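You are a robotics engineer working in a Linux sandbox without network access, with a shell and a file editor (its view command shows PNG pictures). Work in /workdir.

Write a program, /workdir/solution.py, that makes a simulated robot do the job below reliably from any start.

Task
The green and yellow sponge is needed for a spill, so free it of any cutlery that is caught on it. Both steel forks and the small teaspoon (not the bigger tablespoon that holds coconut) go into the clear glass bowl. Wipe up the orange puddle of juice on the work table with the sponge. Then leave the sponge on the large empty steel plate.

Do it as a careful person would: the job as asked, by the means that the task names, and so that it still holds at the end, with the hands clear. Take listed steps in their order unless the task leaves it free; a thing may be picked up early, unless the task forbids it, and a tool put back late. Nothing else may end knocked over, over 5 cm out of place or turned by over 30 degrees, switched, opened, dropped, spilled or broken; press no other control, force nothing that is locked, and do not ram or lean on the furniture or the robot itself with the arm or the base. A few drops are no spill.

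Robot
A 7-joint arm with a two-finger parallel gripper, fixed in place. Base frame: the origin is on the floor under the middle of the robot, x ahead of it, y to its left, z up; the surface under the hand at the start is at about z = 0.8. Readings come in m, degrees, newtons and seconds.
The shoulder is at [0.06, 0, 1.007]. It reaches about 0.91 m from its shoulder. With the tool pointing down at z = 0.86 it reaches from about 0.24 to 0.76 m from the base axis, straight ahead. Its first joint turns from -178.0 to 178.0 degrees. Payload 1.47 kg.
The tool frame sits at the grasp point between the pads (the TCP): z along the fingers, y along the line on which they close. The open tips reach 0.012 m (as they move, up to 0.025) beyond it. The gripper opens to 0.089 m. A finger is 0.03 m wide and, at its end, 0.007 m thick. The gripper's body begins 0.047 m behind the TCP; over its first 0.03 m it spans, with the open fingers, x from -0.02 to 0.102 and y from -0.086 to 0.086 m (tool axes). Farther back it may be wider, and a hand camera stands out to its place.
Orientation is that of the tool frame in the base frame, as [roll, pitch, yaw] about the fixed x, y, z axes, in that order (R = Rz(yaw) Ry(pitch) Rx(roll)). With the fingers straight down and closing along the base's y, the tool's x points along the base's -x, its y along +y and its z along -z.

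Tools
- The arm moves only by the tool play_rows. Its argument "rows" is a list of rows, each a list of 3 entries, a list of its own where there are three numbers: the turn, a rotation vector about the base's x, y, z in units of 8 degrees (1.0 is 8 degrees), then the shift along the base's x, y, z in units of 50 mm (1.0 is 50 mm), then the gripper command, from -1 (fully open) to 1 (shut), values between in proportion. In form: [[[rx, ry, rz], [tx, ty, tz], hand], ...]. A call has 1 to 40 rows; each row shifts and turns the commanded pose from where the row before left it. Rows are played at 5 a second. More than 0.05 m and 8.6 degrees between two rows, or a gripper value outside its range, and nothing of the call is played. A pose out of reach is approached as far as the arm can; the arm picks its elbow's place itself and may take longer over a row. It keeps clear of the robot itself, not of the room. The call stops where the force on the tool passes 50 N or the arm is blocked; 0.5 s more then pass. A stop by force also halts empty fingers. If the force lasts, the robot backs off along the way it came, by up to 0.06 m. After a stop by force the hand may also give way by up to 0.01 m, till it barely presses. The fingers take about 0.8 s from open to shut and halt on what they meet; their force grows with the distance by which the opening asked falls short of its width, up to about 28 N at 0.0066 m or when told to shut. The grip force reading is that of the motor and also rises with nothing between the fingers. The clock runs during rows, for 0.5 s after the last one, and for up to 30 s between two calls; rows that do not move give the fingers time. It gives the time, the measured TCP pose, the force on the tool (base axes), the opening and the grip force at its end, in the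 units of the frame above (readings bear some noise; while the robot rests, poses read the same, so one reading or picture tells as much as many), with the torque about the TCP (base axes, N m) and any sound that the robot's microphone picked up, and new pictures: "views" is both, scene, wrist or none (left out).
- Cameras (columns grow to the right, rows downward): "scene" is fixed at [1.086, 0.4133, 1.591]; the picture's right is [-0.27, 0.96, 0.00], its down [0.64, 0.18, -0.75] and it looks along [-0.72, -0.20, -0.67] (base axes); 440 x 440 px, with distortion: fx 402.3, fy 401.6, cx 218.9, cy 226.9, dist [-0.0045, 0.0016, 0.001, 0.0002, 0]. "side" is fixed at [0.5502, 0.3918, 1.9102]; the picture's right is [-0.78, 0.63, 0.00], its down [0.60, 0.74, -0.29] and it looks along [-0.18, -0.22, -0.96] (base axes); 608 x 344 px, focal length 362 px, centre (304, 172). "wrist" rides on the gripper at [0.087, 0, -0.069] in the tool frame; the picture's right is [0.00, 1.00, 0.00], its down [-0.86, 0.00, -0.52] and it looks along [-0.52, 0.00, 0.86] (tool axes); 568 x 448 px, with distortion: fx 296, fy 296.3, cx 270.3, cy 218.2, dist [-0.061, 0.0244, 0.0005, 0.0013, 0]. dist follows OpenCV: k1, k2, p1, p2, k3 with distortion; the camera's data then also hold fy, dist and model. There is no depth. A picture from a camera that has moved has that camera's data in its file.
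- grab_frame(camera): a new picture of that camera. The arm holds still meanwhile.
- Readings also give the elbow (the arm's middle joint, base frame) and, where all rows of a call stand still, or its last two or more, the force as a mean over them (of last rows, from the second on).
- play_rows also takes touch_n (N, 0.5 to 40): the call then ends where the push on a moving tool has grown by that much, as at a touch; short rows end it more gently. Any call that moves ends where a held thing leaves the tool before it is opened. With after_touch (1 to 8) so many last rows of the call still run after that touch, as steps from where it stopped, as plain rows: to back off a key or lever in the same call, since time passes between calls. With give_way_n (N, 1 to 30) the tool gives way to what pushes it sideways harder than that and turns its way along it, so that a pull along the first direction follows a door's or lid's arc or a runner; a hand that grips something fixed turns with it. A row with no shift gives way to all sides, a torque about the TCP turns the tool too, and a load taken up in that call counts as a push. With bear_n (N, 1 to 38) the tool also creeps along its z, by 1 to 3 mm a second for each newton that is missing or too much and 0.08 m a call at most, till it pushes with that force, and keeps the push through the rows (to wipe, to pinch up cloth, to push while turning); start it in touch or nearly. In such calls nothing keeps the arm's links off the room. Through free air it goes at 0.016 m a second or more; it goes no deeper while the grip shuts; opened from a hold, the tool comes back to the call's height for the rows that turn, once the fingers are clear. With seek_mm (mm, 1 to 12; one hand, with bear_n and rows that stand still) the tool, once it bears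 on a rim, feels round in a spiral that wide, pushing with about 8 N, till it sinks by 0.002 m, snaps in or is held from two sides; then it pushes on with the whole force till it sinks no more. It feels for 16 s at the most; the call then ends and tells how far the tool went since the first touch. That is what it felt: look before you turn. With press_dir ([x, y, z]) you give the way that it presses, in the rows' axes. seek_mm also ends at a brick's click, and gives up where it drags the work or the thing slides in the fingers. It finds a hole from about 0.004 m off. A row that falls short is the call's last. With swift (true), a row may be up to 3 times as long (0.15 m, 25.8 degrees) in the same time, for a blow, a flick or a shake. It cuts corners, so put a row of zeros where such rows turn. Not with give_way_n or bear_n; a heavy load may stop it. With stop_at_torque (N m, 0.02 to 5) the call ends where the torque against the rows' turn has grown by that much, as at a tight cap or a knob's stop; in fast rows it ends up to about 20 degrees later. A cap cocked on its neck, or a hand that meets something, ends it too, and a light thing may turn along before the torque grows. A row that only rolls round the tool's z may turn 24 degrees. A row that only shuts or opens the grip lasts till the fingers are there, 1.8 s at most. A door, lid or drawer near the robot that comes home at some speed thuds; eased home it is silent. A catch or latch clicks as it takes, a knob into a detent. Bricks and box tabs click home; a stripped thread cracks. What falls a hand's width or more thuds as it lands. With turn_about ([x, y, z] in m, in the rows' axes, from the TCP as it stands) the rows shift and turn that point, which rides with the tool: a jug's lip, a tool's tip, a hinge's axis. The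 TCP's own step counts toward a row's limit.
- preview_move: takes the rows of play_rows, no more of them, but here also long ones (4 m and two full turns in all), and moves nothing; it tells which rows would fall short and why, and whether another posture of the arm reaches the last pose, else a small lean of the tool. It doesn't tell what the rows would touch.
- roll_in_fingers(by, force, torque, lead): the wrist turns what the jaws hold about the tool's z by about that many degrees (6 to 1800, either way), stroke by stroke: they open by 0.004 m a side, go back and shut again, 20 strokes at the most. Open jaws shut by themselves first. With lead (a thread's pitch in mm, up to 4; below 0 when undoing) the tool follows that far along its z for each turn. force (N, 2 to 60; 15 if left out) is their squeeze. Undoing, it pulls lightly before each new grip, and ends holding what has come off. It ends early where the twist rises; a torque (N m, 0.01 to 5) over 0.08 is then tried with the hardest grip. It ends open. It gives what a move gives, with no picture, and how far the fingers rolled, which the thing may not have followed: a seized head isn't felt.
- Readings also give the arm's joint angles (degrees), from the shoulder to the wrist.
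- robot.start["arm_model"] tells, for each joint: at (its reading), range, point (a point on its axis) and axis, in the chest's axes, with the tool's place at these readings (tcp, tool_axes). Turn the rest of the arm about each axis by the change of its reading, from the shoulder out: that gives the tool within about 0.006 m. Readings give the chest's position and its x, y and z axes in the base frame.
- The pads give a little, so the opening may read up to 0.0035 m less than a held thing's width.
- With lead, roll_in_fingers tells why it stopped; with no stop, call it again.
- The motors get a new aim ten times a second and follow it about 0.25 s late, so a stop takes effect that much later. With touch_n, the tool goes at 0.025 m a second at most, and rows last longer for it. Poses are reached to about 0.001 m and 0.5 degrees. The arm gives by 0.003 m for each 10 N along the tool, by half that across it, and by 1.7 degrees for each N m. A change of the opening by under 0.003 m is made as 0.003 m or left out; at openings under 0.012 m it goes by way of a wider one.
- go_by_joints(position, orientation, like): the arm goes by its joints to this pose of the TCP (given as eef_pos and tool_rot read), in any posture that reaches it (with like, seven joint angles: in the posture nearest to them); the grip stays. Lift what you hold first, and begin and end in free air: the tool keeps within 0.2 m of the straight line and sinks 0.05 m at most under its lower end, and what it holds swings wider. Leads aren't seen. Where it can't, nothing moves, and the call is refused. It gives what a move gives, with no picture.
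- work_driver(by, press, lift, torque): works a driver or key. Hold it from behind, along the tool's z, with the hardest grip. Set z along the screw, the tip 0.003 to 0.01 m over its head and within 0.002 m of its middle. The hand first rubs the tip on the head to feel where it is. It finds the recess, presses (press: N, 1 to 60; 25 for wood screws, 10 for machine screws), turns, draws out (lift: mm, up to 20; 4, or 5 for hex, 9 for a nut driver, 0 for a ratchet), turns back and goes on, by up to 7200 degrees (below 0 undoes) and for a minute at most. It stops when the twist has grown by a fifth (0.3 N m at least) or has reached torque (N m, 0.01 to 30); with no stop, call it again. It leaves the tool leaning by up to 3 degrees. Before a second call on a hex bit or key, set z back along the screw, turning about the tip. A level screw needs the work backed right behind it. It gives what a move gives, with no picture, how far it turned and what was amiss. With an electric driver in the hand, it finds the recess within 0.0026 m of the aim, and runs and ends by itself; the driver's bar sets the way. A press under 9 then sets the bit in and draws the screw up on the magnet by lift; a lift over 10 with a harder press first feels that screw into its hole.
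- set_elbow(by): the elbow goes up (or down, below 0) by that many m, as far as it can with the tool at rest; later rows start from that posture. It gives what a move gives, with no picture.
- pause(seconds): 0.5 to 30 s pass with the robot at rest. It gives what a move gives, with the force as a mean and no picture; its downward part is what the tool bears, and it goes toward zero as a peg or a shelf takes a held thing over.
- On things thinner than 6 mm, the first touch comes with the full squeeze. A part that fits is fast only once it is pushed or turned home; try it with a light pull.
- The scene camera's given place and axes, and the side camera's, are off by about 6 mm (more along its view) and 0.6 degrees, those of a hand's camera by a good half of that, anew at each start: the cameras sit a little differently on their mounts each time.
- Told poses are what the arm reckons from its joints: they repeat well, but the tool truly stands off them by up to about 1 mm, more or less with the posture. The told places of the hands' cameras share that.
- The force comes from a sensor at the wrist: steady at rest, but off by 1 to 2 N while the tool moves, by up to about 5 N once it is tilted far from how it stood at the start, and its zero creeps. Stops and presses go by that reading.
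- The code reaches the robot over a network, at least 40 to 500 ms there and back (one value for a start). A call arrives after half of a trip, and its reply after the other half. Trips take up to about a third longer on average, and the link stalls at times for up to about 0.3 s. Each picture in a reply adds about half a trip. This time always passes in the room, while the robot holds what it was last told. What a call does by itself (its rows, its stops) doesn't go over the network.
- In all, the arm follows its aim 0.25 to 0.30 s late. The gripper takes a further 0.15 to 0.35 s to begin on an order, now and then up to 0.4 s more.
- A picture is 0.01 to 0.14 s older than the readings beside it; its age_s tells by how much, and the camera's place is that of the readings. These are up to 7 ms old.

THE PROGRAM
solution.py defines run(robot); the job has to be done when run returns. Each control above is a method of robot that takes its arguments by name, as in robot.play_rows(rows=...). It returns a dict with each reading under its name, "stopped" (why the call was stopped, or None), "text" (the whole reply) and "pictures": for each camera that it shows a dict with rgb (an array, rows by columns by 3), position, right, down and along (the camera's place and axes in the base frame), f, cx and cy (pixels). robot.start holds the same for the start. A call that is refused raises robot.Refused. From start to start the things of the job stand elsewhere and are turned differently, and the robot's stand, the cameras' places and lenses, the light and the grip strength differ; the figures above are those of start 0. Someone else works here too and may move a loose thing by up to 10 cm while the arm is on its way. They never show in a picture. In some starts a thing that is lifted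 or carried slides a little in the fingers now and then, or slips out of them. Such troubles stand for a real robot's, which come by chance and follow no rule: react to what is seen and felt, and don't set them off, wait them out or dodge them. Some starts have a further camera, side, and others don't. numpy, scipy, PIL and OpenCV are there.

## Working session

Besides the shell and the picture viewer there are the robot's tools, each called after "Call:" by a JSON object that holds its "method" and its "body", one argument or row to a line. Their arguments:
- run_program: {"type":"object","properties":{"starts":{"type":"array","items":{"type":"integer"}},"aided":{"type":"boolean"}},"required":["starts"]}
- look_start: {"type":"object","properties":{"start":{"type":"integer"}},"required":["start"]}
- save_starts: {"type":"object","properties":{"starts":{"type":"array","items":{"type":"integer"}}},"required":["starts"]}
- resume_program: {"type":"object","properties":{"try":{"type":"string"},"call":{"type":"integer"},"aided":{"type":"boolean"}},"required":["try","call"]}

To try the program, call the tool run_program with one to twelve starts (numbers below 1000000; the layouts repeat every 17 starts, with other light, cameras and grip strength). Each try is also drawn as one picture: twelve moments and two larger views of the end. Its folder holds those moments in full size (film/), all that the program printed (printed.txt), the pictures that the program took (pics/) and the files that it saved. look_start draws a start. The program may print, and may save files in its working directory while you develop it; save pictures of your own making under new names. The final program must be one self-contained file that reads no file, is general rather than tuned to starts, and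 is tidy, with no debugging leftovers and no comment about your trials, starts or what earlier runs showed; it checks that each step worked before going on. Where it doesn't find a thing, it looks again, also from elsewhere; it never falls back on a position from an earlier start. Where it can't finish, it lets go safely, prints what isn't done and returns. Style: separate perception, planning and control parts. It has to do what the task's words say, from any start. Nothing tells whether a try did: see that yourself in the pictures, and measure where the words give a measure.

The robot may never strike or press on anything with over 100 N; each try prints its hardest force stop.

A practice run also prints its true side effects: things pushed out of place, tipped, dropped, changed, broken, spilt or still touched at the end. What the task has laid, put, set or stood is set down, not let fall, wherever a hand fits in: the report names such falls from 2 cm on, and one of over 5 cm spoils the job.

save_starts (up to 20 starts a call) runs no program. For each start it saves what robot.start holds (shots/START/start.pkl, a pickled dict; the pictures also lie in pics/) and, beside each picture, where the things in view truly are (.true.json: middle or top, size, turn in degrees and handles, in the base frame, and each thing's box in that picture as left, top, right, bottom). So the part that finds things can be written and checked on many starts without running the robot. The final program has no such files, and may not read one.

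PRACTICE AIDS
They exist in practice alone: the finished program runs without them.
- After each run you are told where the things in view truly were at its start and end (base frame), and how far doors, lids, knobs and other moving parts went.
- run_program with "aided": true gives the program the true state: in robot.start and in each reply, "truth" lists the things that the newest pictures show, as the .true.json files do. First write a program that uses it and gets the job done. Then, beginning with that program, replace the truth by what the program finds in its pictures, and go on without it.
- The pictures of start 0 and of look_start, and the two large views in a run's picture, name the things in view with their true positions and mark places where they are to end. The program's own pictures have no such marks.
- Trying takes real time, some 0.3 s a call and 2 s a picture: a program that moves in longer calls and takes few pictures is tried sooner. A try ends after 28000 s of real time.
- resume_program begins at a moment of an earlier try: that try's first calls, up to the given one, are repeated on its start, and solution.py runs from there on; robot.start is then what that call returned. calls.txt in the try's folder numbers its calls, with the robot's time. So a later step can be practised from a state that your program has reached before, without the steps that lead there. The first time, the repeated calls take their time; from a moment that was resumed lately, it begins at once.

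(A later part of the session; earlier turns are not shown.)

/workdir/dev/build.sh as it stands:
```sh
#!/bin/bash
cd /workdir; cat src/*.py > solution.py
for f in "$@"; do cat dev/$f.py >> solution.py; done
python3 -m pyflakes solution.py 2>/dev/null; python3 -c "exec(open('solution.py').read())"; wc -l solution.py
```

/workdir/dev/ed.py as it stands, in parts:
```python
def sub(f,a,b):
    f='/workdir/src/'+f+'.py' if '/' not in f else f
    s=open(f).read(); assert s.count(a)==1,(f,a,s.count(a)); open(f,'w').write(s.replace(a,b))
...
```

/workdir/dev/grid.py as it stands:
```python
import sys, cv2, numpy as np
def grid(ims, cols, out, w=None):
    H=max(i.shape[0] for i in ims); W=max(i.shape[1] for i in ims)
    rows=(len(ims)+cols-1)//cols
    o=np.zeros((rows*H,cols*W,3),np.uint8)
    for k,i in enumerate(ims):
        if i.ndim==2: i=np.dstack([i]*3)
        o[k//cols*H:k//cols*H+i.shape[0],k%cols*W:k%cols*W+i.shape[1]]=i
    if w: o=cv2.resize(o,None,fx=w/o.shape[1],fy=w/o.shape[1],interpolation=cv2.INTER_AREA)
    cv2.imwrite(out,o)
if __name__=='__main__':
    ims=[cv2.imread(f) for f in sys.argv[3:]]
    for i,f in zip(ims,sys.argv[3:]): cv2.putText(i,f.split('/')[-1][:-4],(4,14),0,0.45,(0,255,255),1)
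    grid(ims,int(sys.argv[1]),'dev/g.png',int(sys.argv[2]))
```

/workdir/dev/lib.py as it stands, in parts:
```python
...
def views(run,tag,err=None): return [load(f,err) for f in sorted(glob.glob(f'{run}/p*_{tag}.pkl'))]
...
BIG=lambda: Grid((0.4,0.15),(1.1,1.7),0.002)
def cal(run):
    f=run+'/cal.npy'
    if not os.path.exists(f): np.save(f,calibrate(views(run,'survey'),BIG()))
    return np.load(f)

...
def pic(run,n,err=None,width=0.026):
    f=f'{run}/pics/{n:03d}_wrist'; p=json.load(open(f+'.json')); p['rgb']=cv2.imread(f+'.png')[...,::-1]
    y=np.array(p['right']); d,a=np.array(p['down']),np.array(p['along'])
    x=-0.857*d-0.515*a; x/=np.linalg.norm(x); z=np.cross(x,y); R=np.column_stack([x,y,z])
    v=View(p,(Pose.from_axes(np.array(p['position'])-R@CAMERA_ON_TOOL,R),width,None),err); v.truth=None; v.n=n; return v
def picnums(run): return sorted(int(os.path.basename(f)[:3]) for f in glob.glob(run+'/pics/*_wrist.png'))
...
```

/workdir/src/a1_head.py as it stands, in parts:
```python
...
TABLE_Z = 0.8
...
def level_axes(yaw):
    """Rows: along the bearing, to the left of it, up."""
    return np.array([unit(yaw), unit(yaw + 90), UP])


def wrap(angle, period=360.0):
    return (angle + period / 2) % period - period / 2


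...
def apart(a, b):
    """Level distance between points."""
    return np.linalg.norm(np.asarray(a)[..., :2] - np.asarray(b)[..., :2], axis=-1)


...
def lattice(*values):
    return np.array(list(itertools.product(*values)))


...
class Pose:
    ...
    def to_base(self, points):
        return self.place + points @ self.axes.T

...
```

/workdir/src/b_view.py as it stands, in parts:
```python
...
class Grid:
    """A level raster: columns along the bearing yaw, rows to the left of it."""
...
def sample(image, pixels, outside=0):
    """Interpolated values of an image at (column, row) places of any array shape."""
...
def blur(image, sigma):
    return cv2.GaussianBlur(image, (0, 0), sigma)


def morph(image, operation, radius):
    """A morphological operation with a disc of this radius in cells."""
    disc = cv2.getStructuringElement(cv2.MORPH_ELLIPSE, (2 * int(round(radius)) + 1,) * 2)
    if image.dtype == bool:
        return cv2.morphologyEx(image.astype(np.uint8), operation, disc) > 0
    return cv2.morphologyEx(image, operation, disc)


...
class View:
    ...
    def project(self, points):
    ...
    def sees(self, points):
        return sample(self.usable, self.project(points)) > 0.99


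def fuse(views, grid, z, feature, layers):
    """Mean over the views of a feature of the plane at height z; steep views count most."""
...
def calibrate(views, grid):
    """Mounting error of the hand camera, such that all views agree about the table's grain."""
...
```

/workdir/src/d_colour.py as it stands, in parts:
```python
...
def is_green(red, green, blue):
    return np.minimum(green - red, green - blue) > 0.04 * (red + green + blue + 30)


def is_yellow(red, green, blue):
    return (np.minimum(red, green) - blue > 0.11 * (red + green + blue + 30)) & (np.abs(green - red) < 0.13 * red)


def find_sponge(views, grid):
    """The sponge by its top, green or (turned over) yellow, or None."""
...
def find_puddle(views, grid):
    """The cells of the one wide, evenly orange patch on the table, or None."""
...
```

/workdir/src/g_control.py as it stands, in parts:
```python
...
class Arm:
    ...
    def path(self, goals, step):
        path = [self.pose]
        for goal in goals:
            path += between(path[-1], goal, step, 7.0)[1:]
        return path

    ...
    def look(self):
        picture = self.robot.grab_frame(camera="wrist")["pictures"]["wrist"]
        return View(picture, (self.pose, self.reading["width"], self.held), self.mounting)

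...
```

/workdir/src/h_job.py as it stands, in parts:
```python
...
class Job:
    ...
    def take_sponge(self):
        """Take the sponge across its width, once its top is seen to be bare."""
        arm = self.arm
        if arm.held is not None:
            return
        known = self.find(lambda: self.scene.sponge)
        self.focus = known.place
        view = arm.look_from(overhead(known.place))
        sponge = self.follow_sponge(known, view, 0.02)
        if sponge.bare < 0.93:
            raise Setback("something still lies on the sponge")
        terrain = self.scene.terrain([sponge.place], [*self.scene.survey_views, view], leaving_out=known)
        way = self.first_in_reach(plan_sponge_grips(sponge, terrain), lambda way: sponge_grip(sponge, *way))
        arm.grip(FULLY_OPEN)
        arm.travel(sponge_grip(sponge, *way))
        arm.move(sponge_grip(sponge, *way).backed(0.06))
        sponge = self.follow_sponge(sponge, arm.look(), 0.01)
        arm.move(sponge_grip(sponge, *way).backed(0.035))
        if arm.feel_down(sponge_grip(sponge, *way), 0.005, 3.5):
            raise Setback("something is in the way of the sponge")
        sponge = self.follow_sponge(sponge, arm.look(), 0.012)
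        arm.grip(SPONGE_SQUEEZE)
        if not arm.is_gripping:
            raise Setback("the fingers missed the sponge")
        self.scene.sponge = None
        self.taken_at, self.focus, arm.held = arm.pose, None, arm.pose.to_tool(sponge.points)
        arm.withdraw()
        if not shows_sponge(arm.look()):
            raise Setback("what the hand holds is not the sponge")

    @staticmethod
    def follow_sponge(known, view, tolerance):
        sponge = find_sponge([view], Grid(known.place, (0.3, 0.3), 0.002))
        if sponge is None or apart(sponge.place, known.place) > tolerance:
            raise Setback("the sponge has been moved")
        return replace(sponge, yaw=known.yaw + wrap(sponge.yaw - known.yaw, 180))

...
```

```bash
cd /workdir; cat > dev/t60.py <<'E'
exec(open('/workdir/dev/lib.py').read())
runs=sorted(glob.glob('runs/02[2-9]_*'))
for run in runs:
    vs=views(run,'takesponge',cal(run)) if os.path.exists(run+'/cal.npy') else []
    if len(vs)<4: continue
    vs=vs[:4]
    g=Grid(vs[2].tool[0].place,(0.3,0.3),0.002)
    ss=[find_sponge([v],g) for v in vs[:3]]
    if None in ss: print(run,'none',[s is None for s in ss]); continue
    A=level_axes(vs[2].tool[0].heading)
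    spots = vs[3].tool[0].to_base(lattice(np.linspace(-0.015, 0.015, 7), np.linspace(-0.01, 0.01, 5), [0.003]))
    colours = sample(vs[3].rgb, vs[3].project(spots)).T
    r,gr,b=np.median(colours,axis=1)
    print(run[5:], ' '.join('%.2f'%s.bare for s in ss), 'd2',np.round(A@(ss[1].place-ss[0].place)*1000)[:2],'d3',np.round(A@(ss[2].place-ss[1].place)*1000)[:2],'show %.2f'%(is_green(*colours)|is_yellow(*colours)).mean(), np.round([r,gr,b]), '%.3f'%(min(gr-r,gr-b)/(r+gr+b+30)))
E
python3 dev/t60.py
```

```text
023_start1701 1.00 1.00 1.00 d2 [ 3. -1.] d3 [2. 1.] show 1.00 [53. 87. 71.] 0.068
023_start1702 1.00 1.00 1.00 d2 [ 4. -1.] d3 [ 1. -1.] show 1.00 [48. 77. 61.] 0.075
023_start1705 1.00 1.00 1.00 d2 [ 3. -2.] d3 [1. 1.] show 1.00 [44. 68. 54.] 0.073
023_start1706 1.00 1.00 1.00 d2 [ 3. -1.] d3 [ 2. -1.] show 1.00 [34. 55. 45.] 0.064
024_start1701 1.00 1.00 1.00 d2 [ 2. -2.] d3 [1. 0.] show 1.00 [55. 88. 73.] 0.062
024_start1702 1.00 1.00 1.00 d2 [ 3. -1.] d3 [1. 1.] show 1.00 [49. 75. 61.] 0.067
024_start1705 1.00 1.00 1.00 d2 [-1.  1.] d3 [ 2. -1.] show 1.00 [40. 65. 50.] 0.079
024_start1706 1.00 1.00 1.00 d2 [ 1. -1.] d3 [ 2. -1.] show 1.00 [32. 51. 40.] 0.073
024_start1708 1.00 1.00 0.99 d2 [1. 2.] d3 [3. 0.] show 1.00 [40. 64. 51.] 0.069
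024_start1709 1.00 1.00 1.00 d2 [ 3. -0.] d3 [ 3. -0.] show 1.00 [41. 67. 54.] 0.069
024_start1711 1.00 1.00 1.00 d2 [3. 0.] d3 [ 1. -1.] show 1.00 [49. 80. 62.] 0.082
024_start1712 1.00 1.00 1.00 d2 [ 2. -1.] d3 [ 1. -0.] show 1.00 [44. 70. 55.] 0.073
025_start1713 1.00 1.00 1.00 d2 [3. 0.] d3 [3. 0.] show 1.00 [43. 71. 57.] 0.071
025_start1714 1.00 1.00 0.98 d2 [ 2. -1.] d3 [ 3. -1.] show 1.00 [44. 71. 56.] 0.074
025_start1715 1.00 1.00 1.00 d2 [4. 1.] d3 [ 4. -1.] show 1.00 [55. 84. 69.] 0.064
025_start1716 1.00 1.00 0.96 d2 [2. 1.] d3 [ 5. -1.] show 0.97 [35. 62. 51.] 0.061
025_start1717 1.00 1.00 1.00 d2 [0. 1.] d3 [ 1. -0.] show 1.00 [40. 64. 48.] 0.088
025_start1720 1.00 1.00 1.00 d2 [ 3. -1.] d3 [0. 0.] show 1.00 [44. 71. 55.] 0.079
026_start1716 1.00 1.00 0.95 d2 [ 3. -0.] d3 [ 4. -0.] show 0.97 [39. 67. 55.] 0.062
028_start2001 1.00 1.00 0.98 d2 [4. 1.] d3 [ 3. -0.] show 1.00 [50. 84. 70.] 0.059
028_start2002 1.00 1.00 1.00 d2 [2. 1.] d3 [ 1. -0.] show 1.00 [48. 76. 58.] 0.084
028_start2003 1.00 1.00 0.95 d2 [1. 2.] d3 [ 4. -1.] show 1.00 [42. 66. 55.] 0.057
028_start2004 1.00 1.00 0.88 d2 [4. 1.] d3 [ 8. -2.] show 0.89 [41. 71. 61.] 0.050
028_start2005 1.00 1.00 0.97 d2 [ 4. -1.] d3 [ 3. -0.] show 0.94 [45. 77. 64.] 0.060
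028_start2006 1.00 1.00 0.98 d2 [ 1. -4.] d3 [ 3. -0.] show 1.00 [36. 59. 48.] 0.068
028_start2007 1.00 1.00 1.00 d2 [ 3. -1.] d3 [0. 0.] show 1.00 [52. 80. 59.] 0.097
028_start2008 1.00 1.00 1.00 d2 [ 2. -1.] d3 [ 1. -0.] show 1.00 [55. 88. 71.] 0.071
028_start2009 1.00 1.00 0.88 d2 [ 2. -1.] d3 [ 6. -2.] show 0.91 [46. 82. 69.] 0.060
028_start2010 1.00 1.00 0.98 d2 [2. 2.] d3 [ 2. -1.] show 1.00 [45. 73. 59.] 0.066
028_start2011 1.00 1.00 1.00 d2 [2. 1.] d3 [ 1. -0.] show 1.00 [43. 74. 59.] 0.076
028_start2012 1.00 1.00 1.00 d2 [3. 1.] d3 [-0. -1.] show 1.00 [40. 62. 48.] 0.076
029_start2013 1.00 1.00 0.98 d2 [1. 2.] d3 [3. 0.] show 1.00 [43. 72. 58.] 0.070
029_start2014 1.00 1.00 0.95 d2 [0. 1.] d3 [ 5. -0.] show 1.00 [37. 67. 55.] 0.065
029_start2015 1.00 1.00 1.00 d2 [ 2. -0.] d3 [2. 1.] show 1.00 [53. 85. 69.] 0.067
029_start2016 1.00 1.00 0.99 d2 [ 2. -3.] d3 [3. 1.] show 1.00 [39. 67. 53.] 0.075
029_start2017 1.00 1.00 1.00 d2 [ 2. -1.] d3 [3. 0.] show 1.00 [45. 74. 59.] 0.071
029_start3100 1.00 1.00 0.92 d2 [3. 0.] d3 [ 5. -1.] show 0.97 [45. 68. 59.] 0.047
029_start3101 1.00 1.00 0.99 d2 [3. 0.] d3 [ 3. -1.] show 1.00 [35. 59. 46.] 0.074
029_start3102 1.00 1.00 1.00 d2 [1. 1.] d3 [2. 1.] show 1.00 [35. 59. 45.] 0.082
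029_start3103 1.00 1.00 1.00 d2 [ 4. -2.] d3 [2. 1.] show 1.00 [45. 74. 59.] 0.073
029_start3104 1.00 1.00 1.00 d2 [2. 0.] d3 [2. 0.] show 1.00 [45. 75. 59.] 0.080
029_start3105 1.00 1.00 1.00 d2 [3. 1.] d3 [ 1. -1.] show 1.00 [49. 79. 62.] 0.075
029_start3106 1.00 1.00 1.00 d2 [2. 1.] d3 [ 2. -1.] show 1.00 [47. 65. 49.] 0.086
```

```bash
cd /workdir; cat > dev/t61.py <<'E'
exec(open('/workdir/dev/lib.py').read())
run='runs/030_start40009'
ns=picnums(run); print(ns)
err=calibrate([pic(run,n,width=0.012) for n in ns[1:9]],BIG())
i=ns.index(149)
vs=[pic(run,ns[i-2],err),pic(run,ns[i-1],err,0.089),pic(run,149,err,0.089)]
g=Grid(vs[2].tool[0].place,(0.3,0.3),0.002)
s=find_sponge(vs[:1],g)
def stats(v,s):
    P=s.place+lattice(np.linspace(-0.038,0.038,20),np.linspace(-0.023,0.023,12),[0])@level_axes(s.yaw)
    P=P[v.sees(P)]
    r,gr,b=sample(blur(v.rgb,1.5),v.project(P)).T; S=r+gr+b+30
    return 'G-R %s G-B %s'%(np.percentile((gr-r)/S,[2,50]).round(3),np.percentile((gr-b)/S,[2,20,50]).round(3))
print([stats(v,s) for v in vs])
for run in sorted(glob.glob('runs/02[89]_*')):
    vs=views(run,'takesponge',cal(run))[:3]
    s=find_sponge(vs[:1],Grid(vs[2].tool[0].place,(0.3,0.3),0.002))
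    print(run[5:],stats(vs[0],s),'|',stats(vs[2],s))
E
python3 dev/t61.py
```

```text
[0, 4, 6, 9, 11, 14, 17, 20, 22, 26, 32, 36, 48, 53, 60, 63, 68, 72, 83, 87, 93, 96, 101, 105, 117, 121, 127, 131, 134, 137, 139, 146, 149, 154, 158, 160, 167, 170, 175, 179, 181, 187, 190, 196, 199, 201, 208, 211, 216, 220, 222, 228, 231, 237, 240, 242, 249, 252, 257, 260, 262, 269, 272, 277, 280, 282, 289, 292, 297, 301, 303, 309, 312, 317, 321, 323, 329, 332, 337, 341, 343, 349, 352, 357, 361, 363, 369, 372, 377, 381, 383, 389, 392, 397, 400, 403, 409, 412, 417, 424, 427, 432, 435, 437, 443, 446, 452, 455, 457, 463, 466, 471, 475, 477, 483, 486, 491, 494, 496, 503, 506, 511, 514, 516, 522, 525, 531, 534, 536, 542, 545, 550, 553, 555, 562, 565, 570, 573, 575, 581, 584, 589, 593, 595, 601, 604, 609, 612, 614, 620, 623, 629, 632, 634, 640, 643, 648, 651, 653, 660, 663, 668, 671, 673, 679, 682]
['G-R [0.186 0.217] G-B [0.07  0.085 0.095]', 'G-R [0.165 0.201] G-B [0.052 0.072 0.081]', 'G-R [0.124 0.157] G-B [0.015 0.03  0.046]']
028_start2001 G-R [0.165 0.195] G-B [0.088 0.099 0.108] | G-R [0.106 0.13 ] G-B [0.038 0.046 0.058]
028_start2002 G-R [0.143 0.175] G-B [0.099 0.11  0.119] | G-R [0.086 0.115] G-B [0.054 0.063 0.077]
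028_start2003 G-R [0.153 0.184] G-B [0.082 0.094 0.103] | G-R [0.098 0.124] G-B [0.032 0.047 0.061]
028_start2004 G-R [0.175 0.205] G-B [0.075 0.087 0.096] | G-R [0.116 0.142] G-B [0.028 0.036 0.051]
028_start2005 G-R [0.168 0.198] G-B [0.082 0.095 0.104] | G-R [0.11  0.139] G-B [0.036 0.044 0.057]
028_start2006 G-R [0.157 0.189] G-B [0.092 0.105 0.113] | G-R [0.097 0.125] G-B [0.036 0.052 0.067]
028_start2007 G-R [0.143 0.174] G-B [0.109 0.122 0.13 ] | G-R [0.086 0.115] G-B [0.073 0.082 0.094]
028_start2008 G-R [0.156 0.187] G-B [0.096 0.107 0.116] | G-R [0.1   0.126] G-B [0.052 0.06  0.072]
028_start2009 G-R [0.175 0.206] G-B [0.073 0.086 0.095] | G-R [0.122 0.149] G-B [0.029 0.038 0.052]
028_start2010 G-R [0.165 0.195] G-B [0.093 0.105 0.114] | G-R [0.103 0.13 ] G-B [0.037 0.053 0.066]
028_start2011 G-R [0.166 0.199] G-B [0.094 0.106 0.116] | G-R [0.115 0.142] G-B [0.047 0.063 0.077]
028_start2012 G-R [0.144 0.175] G-B [0.095 0.109 0.116] | G-R [0.086 0.112] G-B [0.051 0.06  0.073]
029_start2013 G-R [0.164 0.194] G-B [0.093 0.105 0.113] | G-R [0.103 0.131] G-B [0.037 0.051 0.063]
029_start2014 G-R [0.177 0.209] G-B [0.082 0.094 0.103] | G-R [0.122 0.155] G-B [0.031 0.047 0.063]
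029_start2015 G-R [0.157 0.19 ] G-B [0.089 0.101 0.109] | G-R [0.1   0.127] G-B [0.043 0.053 0.068]
029_start2016 G-R [0.156 0.188] G-B [0.087 0.101 0.11 ] | G-R [0.105 0.132] G-B [0.039 0.054 0.071]
029_start2017 G-R [0.155 0.188] G-B [0.09  0.103 0.112] | G-R [0.1   0.127] G-B [0.046 0.055 0.069]
029_start3100 G-R [0.162 0.191] G-B [0.078 0.092 0.101] | G-R [0.101 0.126] G-B [0.032 0.041 0.054]
029_start3101 G-R [0.156 0.187] G-B [0.092 0.105 0.114] | G-R [0.103 0.129] G-B [0.04  0.057 0.074]
029_start3102 G-R [0.163 0.195] G-B [0.094 0.108 0.117] | G-R [0.11  0.138] G-B [0.046 0.062 0.078]
029_start3103 G-R [0.159 0.189] G-B [0.09  0.102 0.111] | G-R [0.101 0.128] G-B [0.042 0.052 0.065]
029_start3104 G-R [0.159 0.189] G-B [0.095 0.11  0.119] | G-R [0.107 0.132] G-B [0.044 0.061 0.079]
029_start3105 G-R [0.15  0.184] G-B [0.089 0.101 0.111] | G-R [0.097 0.124] G-B [0.045 0.054 0.067]
029_start3106 G-R [0.112 0.145] G-B [0.108 0.12  0.129] | G-R [0.052 0.082] G-B [0.064 0.074 0.087]
```

```bash
cd /workdir; cat > /tmp/e.py <<'E'
exec(open('/workdir/dev/ed.py').read())
sub('d_colour','''    return np.minimum(green - red, green - blue) > 0.04 * (red + green + blue + 30)
''','''    """Green, with a warm or a cold cast."""
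    least = 0.04 * (red + green + blue + 30)
    return (green - red > least) & (green > blue) & (green - (red + blue) / 2 > least)
''')
sub('h_job','self.follow_sponge(known, view, 0.02)','self.follow_sponge(known, view)')
sub('h_job','self.follow_sponge(sponge, arm.look(), 0.01)','self.follow_sponge(sponge, arm.look())')
sub('h_job','self.follow_sponge(sponge, arm.look(), 0.012)','self.follow_sponge(sponge, arm.look())')
sub('h_job','def follow_sponge(known, view, tolerance):','def follow_sponge(known, view):')
sub('h_job','apart(sponge.place, known.place) > tolerance:','apart(sponge.place, known.place) > 0.02:')
E
cat dev/ed.py; python3 /tmp/e.py; grep -n "follow_sponge" src/*.py
cat > dev/t62.py <<'E'
exec(open('/workdir/dev/lib.py').read())
new=is_green
def old(red, green, blue): return np.minimum(green - red, green - blue) > 0.04 * (red + green + blue + 30)
def both(vs,g):
    o=[]
    for f in (old,new):
        globals()['is_green']=f; o.append(find_sponge(vs,g))
    return o
def d(a,b): return 'NONE%d%d'%(a is None,b is None) if a is None or b is None else '%.0f/%.0f/%.2f>%.2f'%(1000*apart(a.place,b.place),wrap(a.yaw-b.yaw,180),a.bare,b.bare)
run='runs/030_start40009'
ns=picnums(run)
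err=calibrate([pic(run,n,width=0.012) for n in ns[1:9]],BIG())
i=ns.index(149)
vs=[pic(run,ns[i-2],err),pic(run,ns[i-1],err,0.089),pic(run,149,err,0.089)]
g=Grid(vs[2].tool[0].place,(0.3,0.3),0.002)
r=[both([v],g) for v in vs]; print([d(*x) for x in r],[round(1000*apart(r[0][1].place,x[1].place)) for x in r])
for run in sorted(glob.glob('runs/02[89]_*')):
    sv=views(run,'survey',cal(run))[:8]; vs=views(run,'takesponge',cal(run))[:3]
    g=Grid(vs[2].tool[0].place,(0.3,0.3),0.002)
    r=[both([v],g) for v in vs]
    print(run[5:],d(*both(sv,BIG())),[d(*x) for x in r],[round(1000*apart(r[0][1].place,x[1].place)) for x in r])
E
python3 dev/t62.py
```

```text
def sub(f,a,b):
    f='/workdir/src/'+f+'.py' if '/' not in f else f
    s=open(f).read(); assert s.count(a)==1,(f,a,s.count(a)); open(f,'w').write(s.replace(a,b))
def cut(f,a,b,new):
    f='/workdir/src/'+f+'.py' if '/' not in f else f
    s=open(f).read(); assert s.count(a)==1,(f,a,s.count(a)); i=s.index(a); j=s.index(b,i+1); open(f,'w').write(s[:i]+new+s[j:])
src/h_job.py:247:        sponge = self.follow_sponge(known, view)
src/h_job.py:255:        sponge = self.follow_sponge(sponge, arm.look())
src/h_job.py:259:        sponge = self.follow_sponge(sponge, arm.look())
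src/h_job.py:270:    def follow_sponge(known, view):
['1/-4/1.00>1.00', '1/-4/1.00>1.00', '16/2/0.77>1.00'] [0, 4, 6]
028_start2001 1/2/0.66>0.73 ['0/0/1.00>1.00', '0/0/1.00>1.00', '1/0/0.98>1.00'] [0, 4, 5]
028_start2002 0/0/0.68>0.71 ['0/0/1.00>1.00', '0/0/1.00>1.00', '0/0/1.00>1.00'] [0, 2, 4]
028_start2003 0/0/0.62>0.69 ['0/0/1.00>1.00', '1/0/1.00>1.00', '3/-2/0.95>1.00'] [0, 3, 3]
028_start2004 2/4/0.64>0.73 ['0/-2/1.00>1.00', '1/0/1.00>1.00', '8/2/0.88>1.00'] [0, 3, 4]
028_start2005 1/2/0.67>0.74 ['0/0/1.00>1.00', '0/0/1.00>1.00', '1/2/0.97>1.00'] [0, 4, 5]
028_start2006 0/0/0.67>0.74 ['0/0/1.00>1.00', '1/0/1.00>1.00', '3/0/0.98>1.00'] [0, 4, 4]
028_start2007 0/0/0.71>0.72 ['0/0/1.00>1.00', '0/0/1.00>1.00', '0/0/1.00>1.00'] [0, 3, 3]
028_start2008 1/2/0.70>0.74 ['0/0/1.00>1.00', '0/0/1.00>1.00', '0/0/1.00>1.00'] [0, 2, 4]
028_start2009 4/-10/0.66>0.72 ['0/-2/1.00>1.00', '1/0/1.00>1.00', '6/0/0.88>1.00'] [0, 3, 3]
028_start2010 1/2/0.69>0.75 ['0/0/1.00>1.00', '0/0/1.00>1.00', '2/0/0.98>1.00'] [0, 3, 3]
028_start2011 0/0/0.68>0.76 ['0/0/1.00>1.00', '0/0/1.00>1.00', '1/0/1.00>1.00'] [0, 2, 3]
028_start2012 0/0/0.71>0.75 ['0/0/1.00>1.00', '0/0/1.00>1.00', '0/0/1.00>1.00'] [0, 3, 3]
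029_start2013 2/4/0.66>0.69 ['0/0/1.00>1.00', '0/0/1.00>1.00', '0/-4/0.98>1.00'] [0, 2, 4]
029_start2014 0/0/0.62>0.75 ['1/4/1.00>1.00', '0/0/1.00>1.00', '5/2/0.95>1.00'] [0, 1, 1]
029_start2015 0/0/0.68>0.75 ['1/0/1.00>1.00', '0/0/1.00>1.00', '1/2/1.00>1.00'] [0, 1, 2]
029_start2016 1/0/0.63>0.69 ['0/0/1.00>1.00', '0/0/1.00>1.00', '2/4/0.99>1.00'] [0, 4, 4]
029_start2017 0/0/0.67>0.73 ['0/0/1.00>1.00', '0/0/1.00>1.00', '1/0/1.00>1.00'] [0, 2, 4]
029_start3100 1/0/0.64>0.73 ['0/0/1.00>1.00', '0/0/1.00>1.00', '1/2/0.92>1.00'] [0, 3, 7]
029_start3101 0/0/0.66>0.73 ['0/0/1.00>1.00', '1/0/1.00>1.00', '1/2/0.99>1.00'] [0, 2, 5]
029_start3102 0/0/0.68>0.75 ['0/0/1.00>1.00', '0/0/1.00>1.00', '2/4/1.00>1.00'] [0, 1, 1]
029_start3103 1/2/0.68>0.73 ['0/0/1.00>1.00', '0/0/1.00>1.00', '1/-2/1.00>1.00'] [0, 4, 5]
029_start3104 0/0/0.69>0.74 ['0/0/1.00>1.00', '0/0/1.00>1.00', '1/0/1.00>1.00'] [0, 2, 3]
029_start3105 0/0/0.64>0.71 ['0/0/1.00>1.00', '0/0/1.00>1.00', '0/2/1.00>1.00'] [0, 3, 4]
029_start3106 0/0/0.67>0.67 ['0/0/1.00>1.00', '0/0/1.00>1.00', '0/0/1.00>1.00'] [0, 2, 4]
```

```bash
cd /workdir; cat > dev/t63.py <<'E'
exec(open('/workdir/dev/lib.py').read())
def margins(vs,grid):
    colours = fuse(vs, grid, TABLE_Z, colour_layers, 3)
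    red, green, blue = colours
    hue = (green - blue) / np.maximum(red - blue, 1)
    glow = (red - blue) * ((hue > 0.3) & (hue < 0.72) & (red - blue > 0.2 * (red + blue)))
    er=morph(glow.astype(np.float32), cv2.MORPH_ERODE, 0.016 / grid.cell)
    _, least, _, (column, row) = cv2.minMaxLoc(er)
    cv2.circle(er,(column,row),int(0.08/grid.cell),0,-1)
    c=find_puddle(vs,grid)
    return 'least %.0f second %.0f hue %.2f sat %.2f rgb %s area %.1f'%(least,er.max(),hue[row,column],((red-blue)/(red+blue+1e-3))[row,column],colours[:,row,column].round(),c.sum()*grid.cell**2*1e4)
for run in sorted(glob.glob('runs/02[89]_*')):
    print(run[5:],margins(views(run,'survey',cal(run))[:8],BIG()))
for run in sorted(glob.glob('runs/030_*')):
    ns=picnums(run); vs=[pic(run,n,width=0.012) for n in ns[1:9]]
    print(run[5:],margins(vs,BIG()))
E
python3 dev/t63.py; cat dev/t47.py
```

```text
028_start2001 least 89 second 0 hue 0.54 sat 0.34 rgb [180. 138.  88.] area 42.2
028_start2002 least 97 second 53 hue 0.48 sat 0.39 rgb [179. 126.  78.] area 41.7
028_start2003 least 87 second 39 hue 0.49 sat 0.37 rgb [169. 122.  78.] area 40.2
028_start2004 least 73 second 0 hue 0.56 sat 0.30 rgb [164. 130.  88.] area 42.6
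028_start2005 least 82 second 0 hue 0.55 sat 0.33 rgb [172. 134.  87.] area 41.6
028_start2006 least 77 second 33 hue 0.51 sat 0.38 rgb [146. 106.  66.] area 41.0
028_start2007 least 111 second 64 hue 0.49 sat 0.42 rgb [198. 139.  82.] area 42.2
028_start2008 least 102 second 0 hue 0.52 sat 0.37 rgb [196. 146.  90.] area 42.0
028_start2009 least 81 second 0 hue 0.57 sat 0.29 rgb [187. 151. 103.] area 42.1
028_start2010 least 91 second 23 hue 0.54 sat 0.36 rgb [186. 141.  88.] area 41.4
028_start2011 least 87 second 16 hue 0.55 sat 0.35 rgb [175. 134.  85.] area 41.8
028_start2012 least 98 second 20 hue 0.47 sat 0.39 rgb [182. 128.  80.] area 41.8
029_start2013 least 89 second 0 hue 0.52 sat 0.37 rgb [175. 130.  81.] area 41.0
029_start2014 least 69 second 0 hue 0.57 sat 0.32 rgb [150. 119.  77.] area 41.8
029_start2015 least 94 second 48 hue 0.52 sat 0.37 rgb [182. 135.  85.] area 41.8
029_start2016 least 79 second 0 hue 0.50 sat 0.38 rgb [150. 109.  68.] area 41.4
029_start2017 least 88 second 0 hue 0.52 sat 0.37 rgb [170. 125.  78.] area 42.6
029_start3100 least 91 second 0 hue 0.52 sat 0.34 rgb [187. 142.  92.] area 41.3
029_start3101 least 81 second 39 hue 0.49 sat 0.39 rgb [153. 110.  68.] area 41.1
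029_start3102 least 75 second 15 hue 0.53 sat 0.38 rgb [145. 108.  66.] area 41.9
029_start3103 least 93 second 0 hue 0.52 sat 0.37 rgb [181. 134.  84.] area 41.1
029_start3104 least 88 second 48 hue 0.53 sat 0.38 rgb [165. 122.  73.] area 41.7
029_start3105 least 94 second 59 hue 0.50 sat 0.37 rgb [184. 135.  85.] area 42.6
029_start3106 least 116 second 65 hue 0.42 sat 0.47 rgb [194. 122.  71.] area 41.2
030_start40001 least 89 second 43 hue 0.51 sat 0.37 rgb [173. 127.  79.] area 39.7
030_start40002 least 89 second 0 hue 0.49 sat 0.35 rgb [180. 133.  87.] area 42.2
030_start40003 least 97 second 46 hue 0.50 sat 0.40 rgb [177. 126.  75.] area 41.9
030_start40004 least 86 second 0 hue 0.51 sat 0.37 rgb [167. 123.  77.] area 39.2
030_start40005 least 86 second 23 hue 0.50 sat 0.37 rgb [167. 122.  77.] area 41.0
030_start40006 least 87 second 0 hue 0.53 sat 0.35 rgb [174. 131.  83.] area 42.1
030_start40007 least 84 second 0 hue 0.52 sat 0.34 rgb [173. 131.  86.] area 40.5
030_start40008 least 68 second 0 hue 0.57 sat 0.32 rgb [149. 118.  77.] area 41.1
030_start40009 least 69 second 0 hue 0.61 sat 0.29 rgb [159. 130.  87.] area 41.0
030_start40010 least 90 second 50 hue 0.49 sat 0.40 rgb [167. 118.  72.] area 40.6
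030_start40011 least 103 second 52 hue 0.49 sat 0.40 rgb [191. 136.  82.] area 41.2
030_start40012 least 72 second 0 hue 0.52 sat 0.36 rgb [147. 110.  69.] area 41.3
exec(open('/workdir/dev/lib.py').read())
by=pickle.load(open('/workdir/dev/by.pk','rb'))
ims=[]
for k in map(int,sys.argv[1:]):
    r=by[k]; S=scene_of(r); bowl=S.dishes[BOWL]; S.first_seen=list(S.loose)
    g=Grid((S.sponge.place+bowl)/2+0.08*unit(azimuth(bowl)+20),(0.8,0.8),0.0022); im=ortho(S.survey_views,g)
    for n,col in zip(range(3),[(255,0,0),(0,255,0),(0,120,255)]):
        if not S.loose: break
        p=S.next_piece(); pinch=plan_pinches(p,S.terrain([p.place],S.survey_views,p),[])[0]
        pose=pinch.pose(p); pose=replace(pose,heading=azimuth(pose.place)+wrap(pose.heading-azimuth(pose.place))); held=pose.to_tool(p.points); S.loose.remove(p)
        t0=time.process_time(); T=S.terrain([pose.place,bowl],S.survey_views); t1=time.process_time()
        goal=plan_into_bowl(p.kind,held,pose,bowl,T,[o.yaw+pinch.turn for o in S.stowed])[0]; t2=time.process_time()
        path=plan_carry(pose.backed(0.04),goal,np.vstack([hand_points(0.005),held]),T,BOWL,bowl); t3=time.process_time()
        P=np.array([q.place for q in path]).reshape(-1,3)
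        print(k,p.kind.name,'h %.0f->%.0f'%(pose.heading,goal.heading),'n',len(path),'t %.1f %.1f %.1f'%(t1-t0,t2-t1,t3-t2),'goal z %.3f'%goal.place[2],'z',(P[::4,2]*100-80).round().astype(int).tolist(),'end %.3f'%P[-1,2] if path else '','inl',(T.grid.value_at(T.inland,P[::6])*100).round().astype(int).tolist() if path else '')
        for c in g.to_cells(P): cv2.circle(im,tuple(c.round().astype(int)),2,col,-1)
        S.stowed.append(laid_piece(p,goal,held,pinch))
        if n==0: H=sample(T.heights,T.grid.to_cells(g.points(0.8)),0.8)
    im[H>0.83]=im[H>0.83]*0.6+np.array([100,0,100])
    ims.append(lab(im,str(k)))
show(ims,3)
```

```bash
cd /workdir; python3 dev/t47.py 0 1 2 3 4 5 6 7 8 9 10 11 12 13 14 15 16 2>&1 | cut -c1-200; dev/build.sh hooks
```

```text
0 fork h 135->15 n 31 t 0.8 0.1 0.1 goal z 0.867 z [12, 10, 14, 14, 17, 17, 18, 16] end 0.974 inl [20, 23, 23, 21, 16, 14]
0 teaspoon h 136->-65 n 32 t 0.8 0.1 0.1 goal z 0.862 z [11, 11, 10, 14, 14, 17, 17, 14] end 0.948 inl [16, 21, 22, 20, 15, 10]
0 fork h 61->-105 n 37 t 0.9 0.1 0.1 goal z 0.878 z [21, 14, 12, 12, 14, 18, 16, 17, 18, 16] end 0.964 inl [34, 29, 24, 19, 15, 11, 10]
1 fork h 135->1 n 37 t 0.8 0.1 0.1 goal z 0.868 z [12, 12, 10, 10, 12, 14, 17, 18, 17, 17] end 0.974 inl [21, 22, 22, 23, 23, 22, 22]
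1 teaspoon h 137->81 n 31 t 0.9 0.1 0.1 goal z 0.862 z [11, 11, 11, 10, 14, 15, 17, 15] end 0.948 inl [18, 18, 19, 19, 19, 19]
1 fork h 61->-99 n 0 t 0.9 0.1 0.1 goal z 0.882 z []  inl 
2 fork h 135->16 n 34 t 0.9 0.1 0.1 goal z 0.868 z [12, 12, 10, 14, 14, 17, 17, 18, 17] end 0.974 inl [20, 21, 22, 21, 19, 16]
2 teaspoon h 136->-64 n 32 t 0.8 0.1 0.1 goal z 0.861 z [11, 11, 10, 10, 14, 15, 17, 15] end 0.948 inl [17, 21, 23, 22, 17, 11]
2 fork h 226->116 n 37 t 1.1 0.1 0.1 goal z 0.880 z [10, 13, 13, 13, 10, 14, 17, 16, 18, 16] end 0.964 inl [17, 24, 27, 27, 23, 17, 14]
3 fork h 135->-62 n 35 t 0.7 0.1 0.1 goal z 0.868 z [13, 13, 11, 14, 18, 16, 17, 18, 16] end 0.974 inl [21, 19, 19, 21, 24, 26]
3 teaspoon h 135->18 n 21 t 0.8 0.1 0.1 goal z 0.861 z [11, 11, 14, 15, 22, 20] end 1.002 inl [17, 16, 20, 29]
3 fork h -134->58 n 33 t 0.6 0.1 0.1 goal z 0.884 z [14, 14, 14, 18, 17, 15, 22, 22, 23] end 1.034 inl [20, 18, 18, 20, 25, 29]
4 fork h 135->-16 n 32 t 0.7 0.1 0.1 goal z 0.868 z [12, 12, 10, 12, 14, 18, 17, 16] end 0.974 inl [20, 21, 21, 24, 26, 26]
4 teaspoon h 137->64 n 25 t 0.8 0.1 0.1 goal z 0.861 z [11, 11, 11, 14, 15, 17, 15] end 0.948 inl [17, 17, 19, 23, 25]
4 fork h -95->-116 n 19 t 0.6 0.1 0.0 goal z 0.877 z [14, 14, 15, 18, 17] end 0.964 inl [17, 17, 21, 23]
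5 fork h 135->23 n 32 t 0.9 0.1 0.1 goal z 0.868 z [12, 13, 12, 12, 14, 17, 18, 16] end 0.974 inl [20, 18, 18, 20, 23, 23]
5 teaspoon h 136->-57 n 31 t 0.8 0.1 0.1 goal z 0.861 z [11, 11, 10, 10, 14, 17, 16, 14] end 0.948 inl [16, 18, 19, 20, 19, 18]
5 fork h -21->-97 n 28 t 0.8 0.1 0.1 goal z 0.878 z [10, 10, 14, 18, 16, 17, 17] end 0.970 inl [29, 27, 25, 23, 19]
6 fork h 135->27 n 33 t 0.9 0.1 0.1 goal z 0.868 z [12, 13, 13, 10, 14, 14, 18, 17, 17] end 0.974 inl [21, 18, 17, 20, 24, 26]
6 teaspoon h 136->-53 n 30 t 0.9 0.1 0.1 goal z 0.861 z [11, 11, 10, 10, 14, 17, 17, 14] end 0.948 inl [17, 20, 22, 23, 22]
6 fork h 133->-13 n 25 t 0.5 0.1 0.1 goal z 0.890 z [15, 17, 17, 19, 17, 17, 16] end 0.964 inl [30, 27, 22, 21, 22]
7 fork h 90->-90 n 37 t 0.7 0.1 0.1 goal z 0.868 z [12, 13, 11, 10, 10, 14, 18, 17, 17, 17] end 0.974 inl [20, 19, 19, 20, 22, 22, 22]
7 teaspoon h 91->-10 n 30 t 0.6 0.1 0.1 goal z 0.861 z [11, 11, 11, 10, 14, 14, 17, 14] end 0.948 inl [17, 17, 19, 21, 23]
7 fork h 20->30 n 35 t 0.9 0.1 0.1 goal z 0.878 z [19, 12, 12, 10, 10, 10, 14, 17, 17] end 0.964 inl [35, 27, 19, 18, 20, 23]
8 fork h 90->-109 n 35 t 0.7 0.1 0.1 goal z 0.867 z [12, 14, 14, 14, 15, 18, 17, 18, 16] end 0.974 inl [20, 21, 21, 19, 16, 12]
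8 teaspoon h 91->-29 n 21 t 0.6 0.1 0.1 goal z 0.861 z [11, 14, 14, 17, 17, 15] end 0.948 inl [16, 23, 22, 15]
8 fork h -20->11 n 36 t 1.0 0.1 0.1 goal z 0.878 z [22, 21, 22, 16, 14, 14, 17, 18, 17] end 0.969 inl [27, 35, 23, 16, 14, 15]
9 fork h 90->-61 n 40 t 0.8 0.1 0.1 goal z 0.868 z [12, 10, 15, 22, 22, 15, 17, 17, 18, 18] end 0.974 inl [20, 26, 30, 29, 24, 16, 10]
9 teaspoon h 91->19 n 33 t 0.8 0.1 0.1 goal z 0.861 z [11, 11, 10, 10, 14, 14, 16, 17, 15] end 0.948 inl [17, 24, 28, 26, 19, 9]
9 fork h -54->-161 n 25 t 0.8 0.1 0.1 goal z 0.877 z [10, 10, 14, 18, 17, 18, 16] end 0.964 inl [23, 24, 19, 9, 5]
10 fork h 90->-49 n 26 t 0.6 0.1 0.1 goal z 0.871 z [13, 14, 17, 17, 17, 18, 17] end 0.974 inl [20, 23, 22, 16, 14]
10 teaspoon h 92->31 n 19 t 0.6 0.1 0.0 goal z 0.862 z [12, 14, 17, 15, 15] end 0.948 inl [16, 21, 17, 11]
10 fork h 66->71 n 26 t 0.8 0.1 0.1 goal z 0.877 z [10, 11, 14, 17, 17, 18, 16] end 0.965 inl [32, 31, 26, 17, 11]
11 fork h 136->6 n 33 t 0.8 0.1 0.1 goal z 0.868 z [12, 13, 10, 10, 14, 16, 18, 17, 17] end 0.974 inl [21, 21, 22, 24, 26, 27]
11 teaspoon h 136->86 n 27 t 0.9 0.1 0.1 goal z 0.862 z [11, 11, 11, 14, 14, 17, 15] end 0.948 inl [17, 19, 21, 22, 23]
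11 fork h 210->126 n 29 t 0.8 0.1 0.1 goal z 0.884 z [22, 24, 17, 14, 18, 16, 18, 17] end 0.970 inl [34, 27, 19, 19, 23]
12 fork h 135->16 n 38 t 1.0 0.1 0.1 goal z 0.868 z [12, 13, 11, 10, 10, 14, 14, 18, 18, 17] end 0.974 inl [20, 20, 20, 21, 22, 21, 21]
12 teaspoon h 137->-64 n 34 t 0.9 0.1 0.1 goal z 0.861 z [11, 11, 10, 10, 10, 14, 17, 17, 14] end 0.948 inl [17, 22, 25, 24, 22, 17]
12 fork h -61->-104 n 37 t 0.9 0.1 0.1 goal z 0.878 z [10, 10, 10, 10, 14, 14, 18, 17, 18, 16] end 0.964 inl [35, 30, 24, 21, 19, 18, 16]
13 fork h 135->47 n 22 t 0.6 0.1 0.1 goal z 0.867 z [13, 14, 17, 15, 18, 17] end 0.974 inl [21, 26, 22, 15]
13 teaspoon h 136->-33 n 28 t 0.6 0.1 0.1 goal z 0.861 z [12, 14, 14, 17, 17, 17, 14] end 0.948 inl [17, 21, 22, 18, 11]
13 fork h 132->-73 n 35 t 0.5 0.1 0.1 goal z 0.879 z [10, 10, 14, 14, 14, 20, 17, 17, 17] end 0.964 inl [33, 29, 25, 20, 15, 10]
14 fork h 90->-1 n 36 t 0.8 0.1 0.1 goal z 0.867 z [12, 10, 10, 11, 14, 17, 17, 17, 16] end 0.974 inl [20, 24, 25, 24, 20, 14]
14 teaspoon h 91->-61 n 35 t 0.9 0.1 0.1 goal z 0.862 z [11, 11, 10, 10, 14, 14, 17, 16, 14] end 0.948 inl [16, 21, 24, 23, 18, 11]
14 fork h -97->-101 n 39 t 1.1 0.1 0.1 goal z 0.878 z [10, 10, 10, 10, 12, 14, 18, 17, 17, 17] end 0.964 inl [30, 30, 28, 25, 21, 15, 10]
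15 fork h 136->2 n 29 t 0.8 0.1 0.1 goal z 0.868 z [12, 11, 14, 17, 17, 18, 17, 17] end 0.974 inl [20, 25, 25, 21, 15]
15 teaspoon h 136->82 n 23 t 0.7 0.1 0.1 goal z 0.862 z [11, 12, 14, 17, 15, 15] end 0.948 inl [17, 23, 23, 16]
15 fork h -69->122 n 33 t 0.6 0.1 0.1 goal z 0.877 z [10, 10, 10, 14, 17, 15, 17, 18, 16] end 0.964 inl [28, 28, 26, 22, 16, 12]
16 fork h 135->22 n 38 t 0.8 0.1 0.1 goal z 0.868 z [12, 12, 10, 10, 12, 14, 15, 18, 18, 17] end 0.974 inl [20, 21, 23, 24, 25, 24, 23]
16 teaspoon h 135->-58 n 34 t 0.7 0.1 0.1 goal z 0.861 z [11, 11, 10, 10, 10, 14, 17, 17, 14] end 0.948 inl [16, 20, 23, 24, 23, 19]
16 fork h -118->-98 n 36 t 0.8 0.1 0.1 goal z 0.879 z [10, 10, 10, 10, 14, 14, 18, 17, 17] end 0.964 inl [34, 31, 27, 24, 22, 19]
1884 solution.py
```

Call:
{"method": "run_program", "body": {
  "starts": [40006,40009]
}}

```text
start 40006: the program ran to its end; ended at 327 s after 149 calls; force stops 0; side effects: none; picture: runs/031_start40006/film.png
truly, at the start (base frame, m): fork middle [0.4, 0.297, 0.838], turned -45.0 degrees; glass mixing bowl middle [0.673, 0.034, 0.844], turned -36.0 degrees; teaspoon middle [0.375, 0.268, 0.838], turned -45.0 degrees; fork middle [0.476, 0.343, 0.811], turned 158.0 degrees; sponge middle [0.382, 0.283, 0.816]; draining plate middle [0.3, 0.639, 0.809], turned -51.0 degrees; lid latch middle [0.649, 0.416, 0.904], slid to 0.0 (shut 0.0, open 0.009); grinder jar middle [0.7, 0.364, 0.856], turned -45.0 degrees; jar spindle middle [0.716, 0.348, 0.831], turned to -0.0 degrees (shut 0.0, open 360.0)
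truly, at the end (base frame, m): fork middle [0.708, 0.05, 0.858], turned -156.0 degrees; glass mixing bowl middle [0.673, 0.034, 0.844], turned -36.0 degrees; teaspoon middle [0.67, 0.013, 0.835], turned 108.0 degrees; fork middle [0.695, 0.005, 0.867], turned 159.0 degrees; sponge middle [0.298, 0.637, 0.82]; draining plate middle [0.3, 0.639, 0.809], turned -51.0 degrees; kitchen scale tare button middle [0.149, 0.723, 0.819], slid to -0.0 (shut 0.0, open 0.002); pulse button middle [0.466, 0.722, 0.874], slid to -0.0 (shut 0.0, open 0.004); speed dial middle [0.424, 0.757, 0.868], turned to 0.0 degrees (shut 0.0, open 135.0); kitchen scale middle [0.166, 0.824, 0.809], turned -42.0 degrees; drive coupler middle [0.509, 0.82, 0.954], turned to -0.0 degrees (shut 0.0, open 360.0); grinder jar lid middle [0.565, 0.637, 0.823], turned -45.0 degrees; mixer grinder middle [0.508, 0.819, 0.876], turned -45.0 degrees; lid latch middle [0.649, 0.416, 0.904], slid to 0.0 (shut 0.0, open 0.009)
truly, parts that move: lid latch slides from 0 (shut) to 9 (open) mm: 0 at the start, 0 to 0 on the way, 0 at the end; jar spindle turns from 0 (shut) to 360 (open) degrees: -0 at the start, -0 to -0 on the way, -0 at the end; speed dial turns from 0 (shut) to 135 (open) degrees: 0 at the start, 0 to 0 on the way, 0 at the end; drive coupler turns from 0 (shut) to 360 (open) degrees: -0 at the start, -0 to -0 on the way, -0 at the end; pulse button slides from 0 (shut) to 4 (open) mm: -0 at the start, -0 to -0 on the way, -0 at the end; kitchen scale tare button slides from 0 (shut) to 2 (open) mm: -0 at the start, -0 to -0 on the way, -0 at the end

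start 40009: the program ran to its end; ended at 1558 s after 445 calls; force stops 0; side effects: sponge was laid on the spill, not wiped over it; picture: runs/031_start40009/film.png
truly, at the start (base frame, m): fork middle [0.393, -0.023, 0.838], turned -90.0 degrees; glass mixing bowl middle [0.322, -0.306, 0.844], turned -19.0 degrees; teaspoon middle [0.355, -0.026, 0.838], turned -90.0 degrees; fork middle [0.696, -0.027, 0.811], turned 160.0 degrees; sponge middle [0.37, -0.02, 0.816]; draining plate middle [0.543, 0.276, 0.809], turned 164.0 degrees; lid latch middle [0.653, -0.115, 0.904], slid to 0.0 (shut 0.0, open 0.009)
truly, at the end (base frame, m): fork middle [0.401, -0.046, 0.833], turned -64.0 degrees; glass mixing bowl middle [0.322, -0.306, 0.844], turned -19.0 degrees; teaspoon middle [0.374, -0.03, 0.838], turned -76.0 degrees; fork middle [0.324, -0.345, 0.858], turned 90.0 degrees; sponge middle [0.371, -0.02, 0.816]; draining plate middle [0.543, 0.276, 0.809], turned 164.0 degrees; lid latch middle [0.653, -0.115, 0.904], slid to 0.0 (shut 0.0, open 0.009); grinder jar middle [0.652, -0.188, 0.856], turned -90.0 degrees; jar spindle middle [0.652, -0.211, 0.831], turned to -0.0 degrees (shut 0.0, open 360.0); coconut slice middle [0.624, -0.328, 0.806], turned -101.0 degrees
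truly, parts that move: lid latch slides from 0 (shut) to 9 (open) mm: 0 at the start, 0 to 0 on the way, 0 at the end; jar spindle turns from 0 (shut) to 360 (open) degrees: -0 at the start, -0 to -0 on the way, -0 at the end; pulse button slides from 0 (shut) to 4 (open) mm: -0 at the start, -0 to -0 on the way, -0 at the end; speed dial turns from 0 (shut) to 135 (open) degrees: 0 at the start, 0 to 0 on the way, 0 at the end; kitchen scale tare button slides from 0 (shut) to 2 (open) mm: -0 at the start, -0 to -0 on the way, -0 at the end; drive coupler turns from 0 (shut) to 360 (open) degrees: -0 at the start, -0 to -0 on the way, -0 at the end
setback t=84 pic11: what the hand held has slipped out
setback t=136 pic16: the fingers missed the teaspoon
setback t=137 pic16: the arm was stopped: stopped in row 3: the held thing left the tool; the command
setback t=192 pic21: the fingers missed the teaspoon
setback t=193 pic21: the arm was stopped: stopped in row 3: the held thing left the tool; the command
setback t=774 pic77: something still lies on the sponge
setback t=806 pic80: something still lies on the sponge
setback t=836 pic83: something still lies on the sponge
setback t=865 pic86: something still lies on the sponge
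setback t=895 pic89: something still lies on the sponge
setback t=926 pic92: something still lies on the sponge
setback t=955 pic95: something still lies on the sponge
setback t=984 pic98: something still lies on the sponge
setback t=1012 pic101: something still lies on the sponge
setback t=1041 pic104: something still lies on the sponge
setback t=1071 pic107: something still lies on the sponge
setback t=1103 pic110: something still lies on the sponge
setback t=1132 pic113: something still lies on the sponge
setback t=1162 pic116: something still lies on the sponge
setback t=1163 pic117: something still lies on the sponge
setback t=1195 pic120: something still lies on the sponge
setback t=1224 pic123: something still lies on the sponge
setback t=1255 pic126: something still lies on the sponge
setback t=1282 pic129: something still lies on the sponge
setback t=1314 pic132: something still lies on the sponge
setback t=1343 pic135: something still lies on the sponge
setback t=1372 pic138: something still lies on the sponge
setback t=1404 pic141: something still lies on the sponge
setback t=1433 pic144: something still lies on the sponge
setback t=1464 pic147: something still lies on the sponge
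setback t=1494 pic150: something still lies on the sponge
setback t=1526 pic153: something still lies on the sponge
setback t=1558 pic156: something still lies on the sponge
Not done: put the forks and the teaspoon into the bowl (it was not found anywhere on the table).
Not done: wipe up the juice (something still lies on the sponge).
Not done: leave the sponge on the plate (something still lies on the sponge).
```

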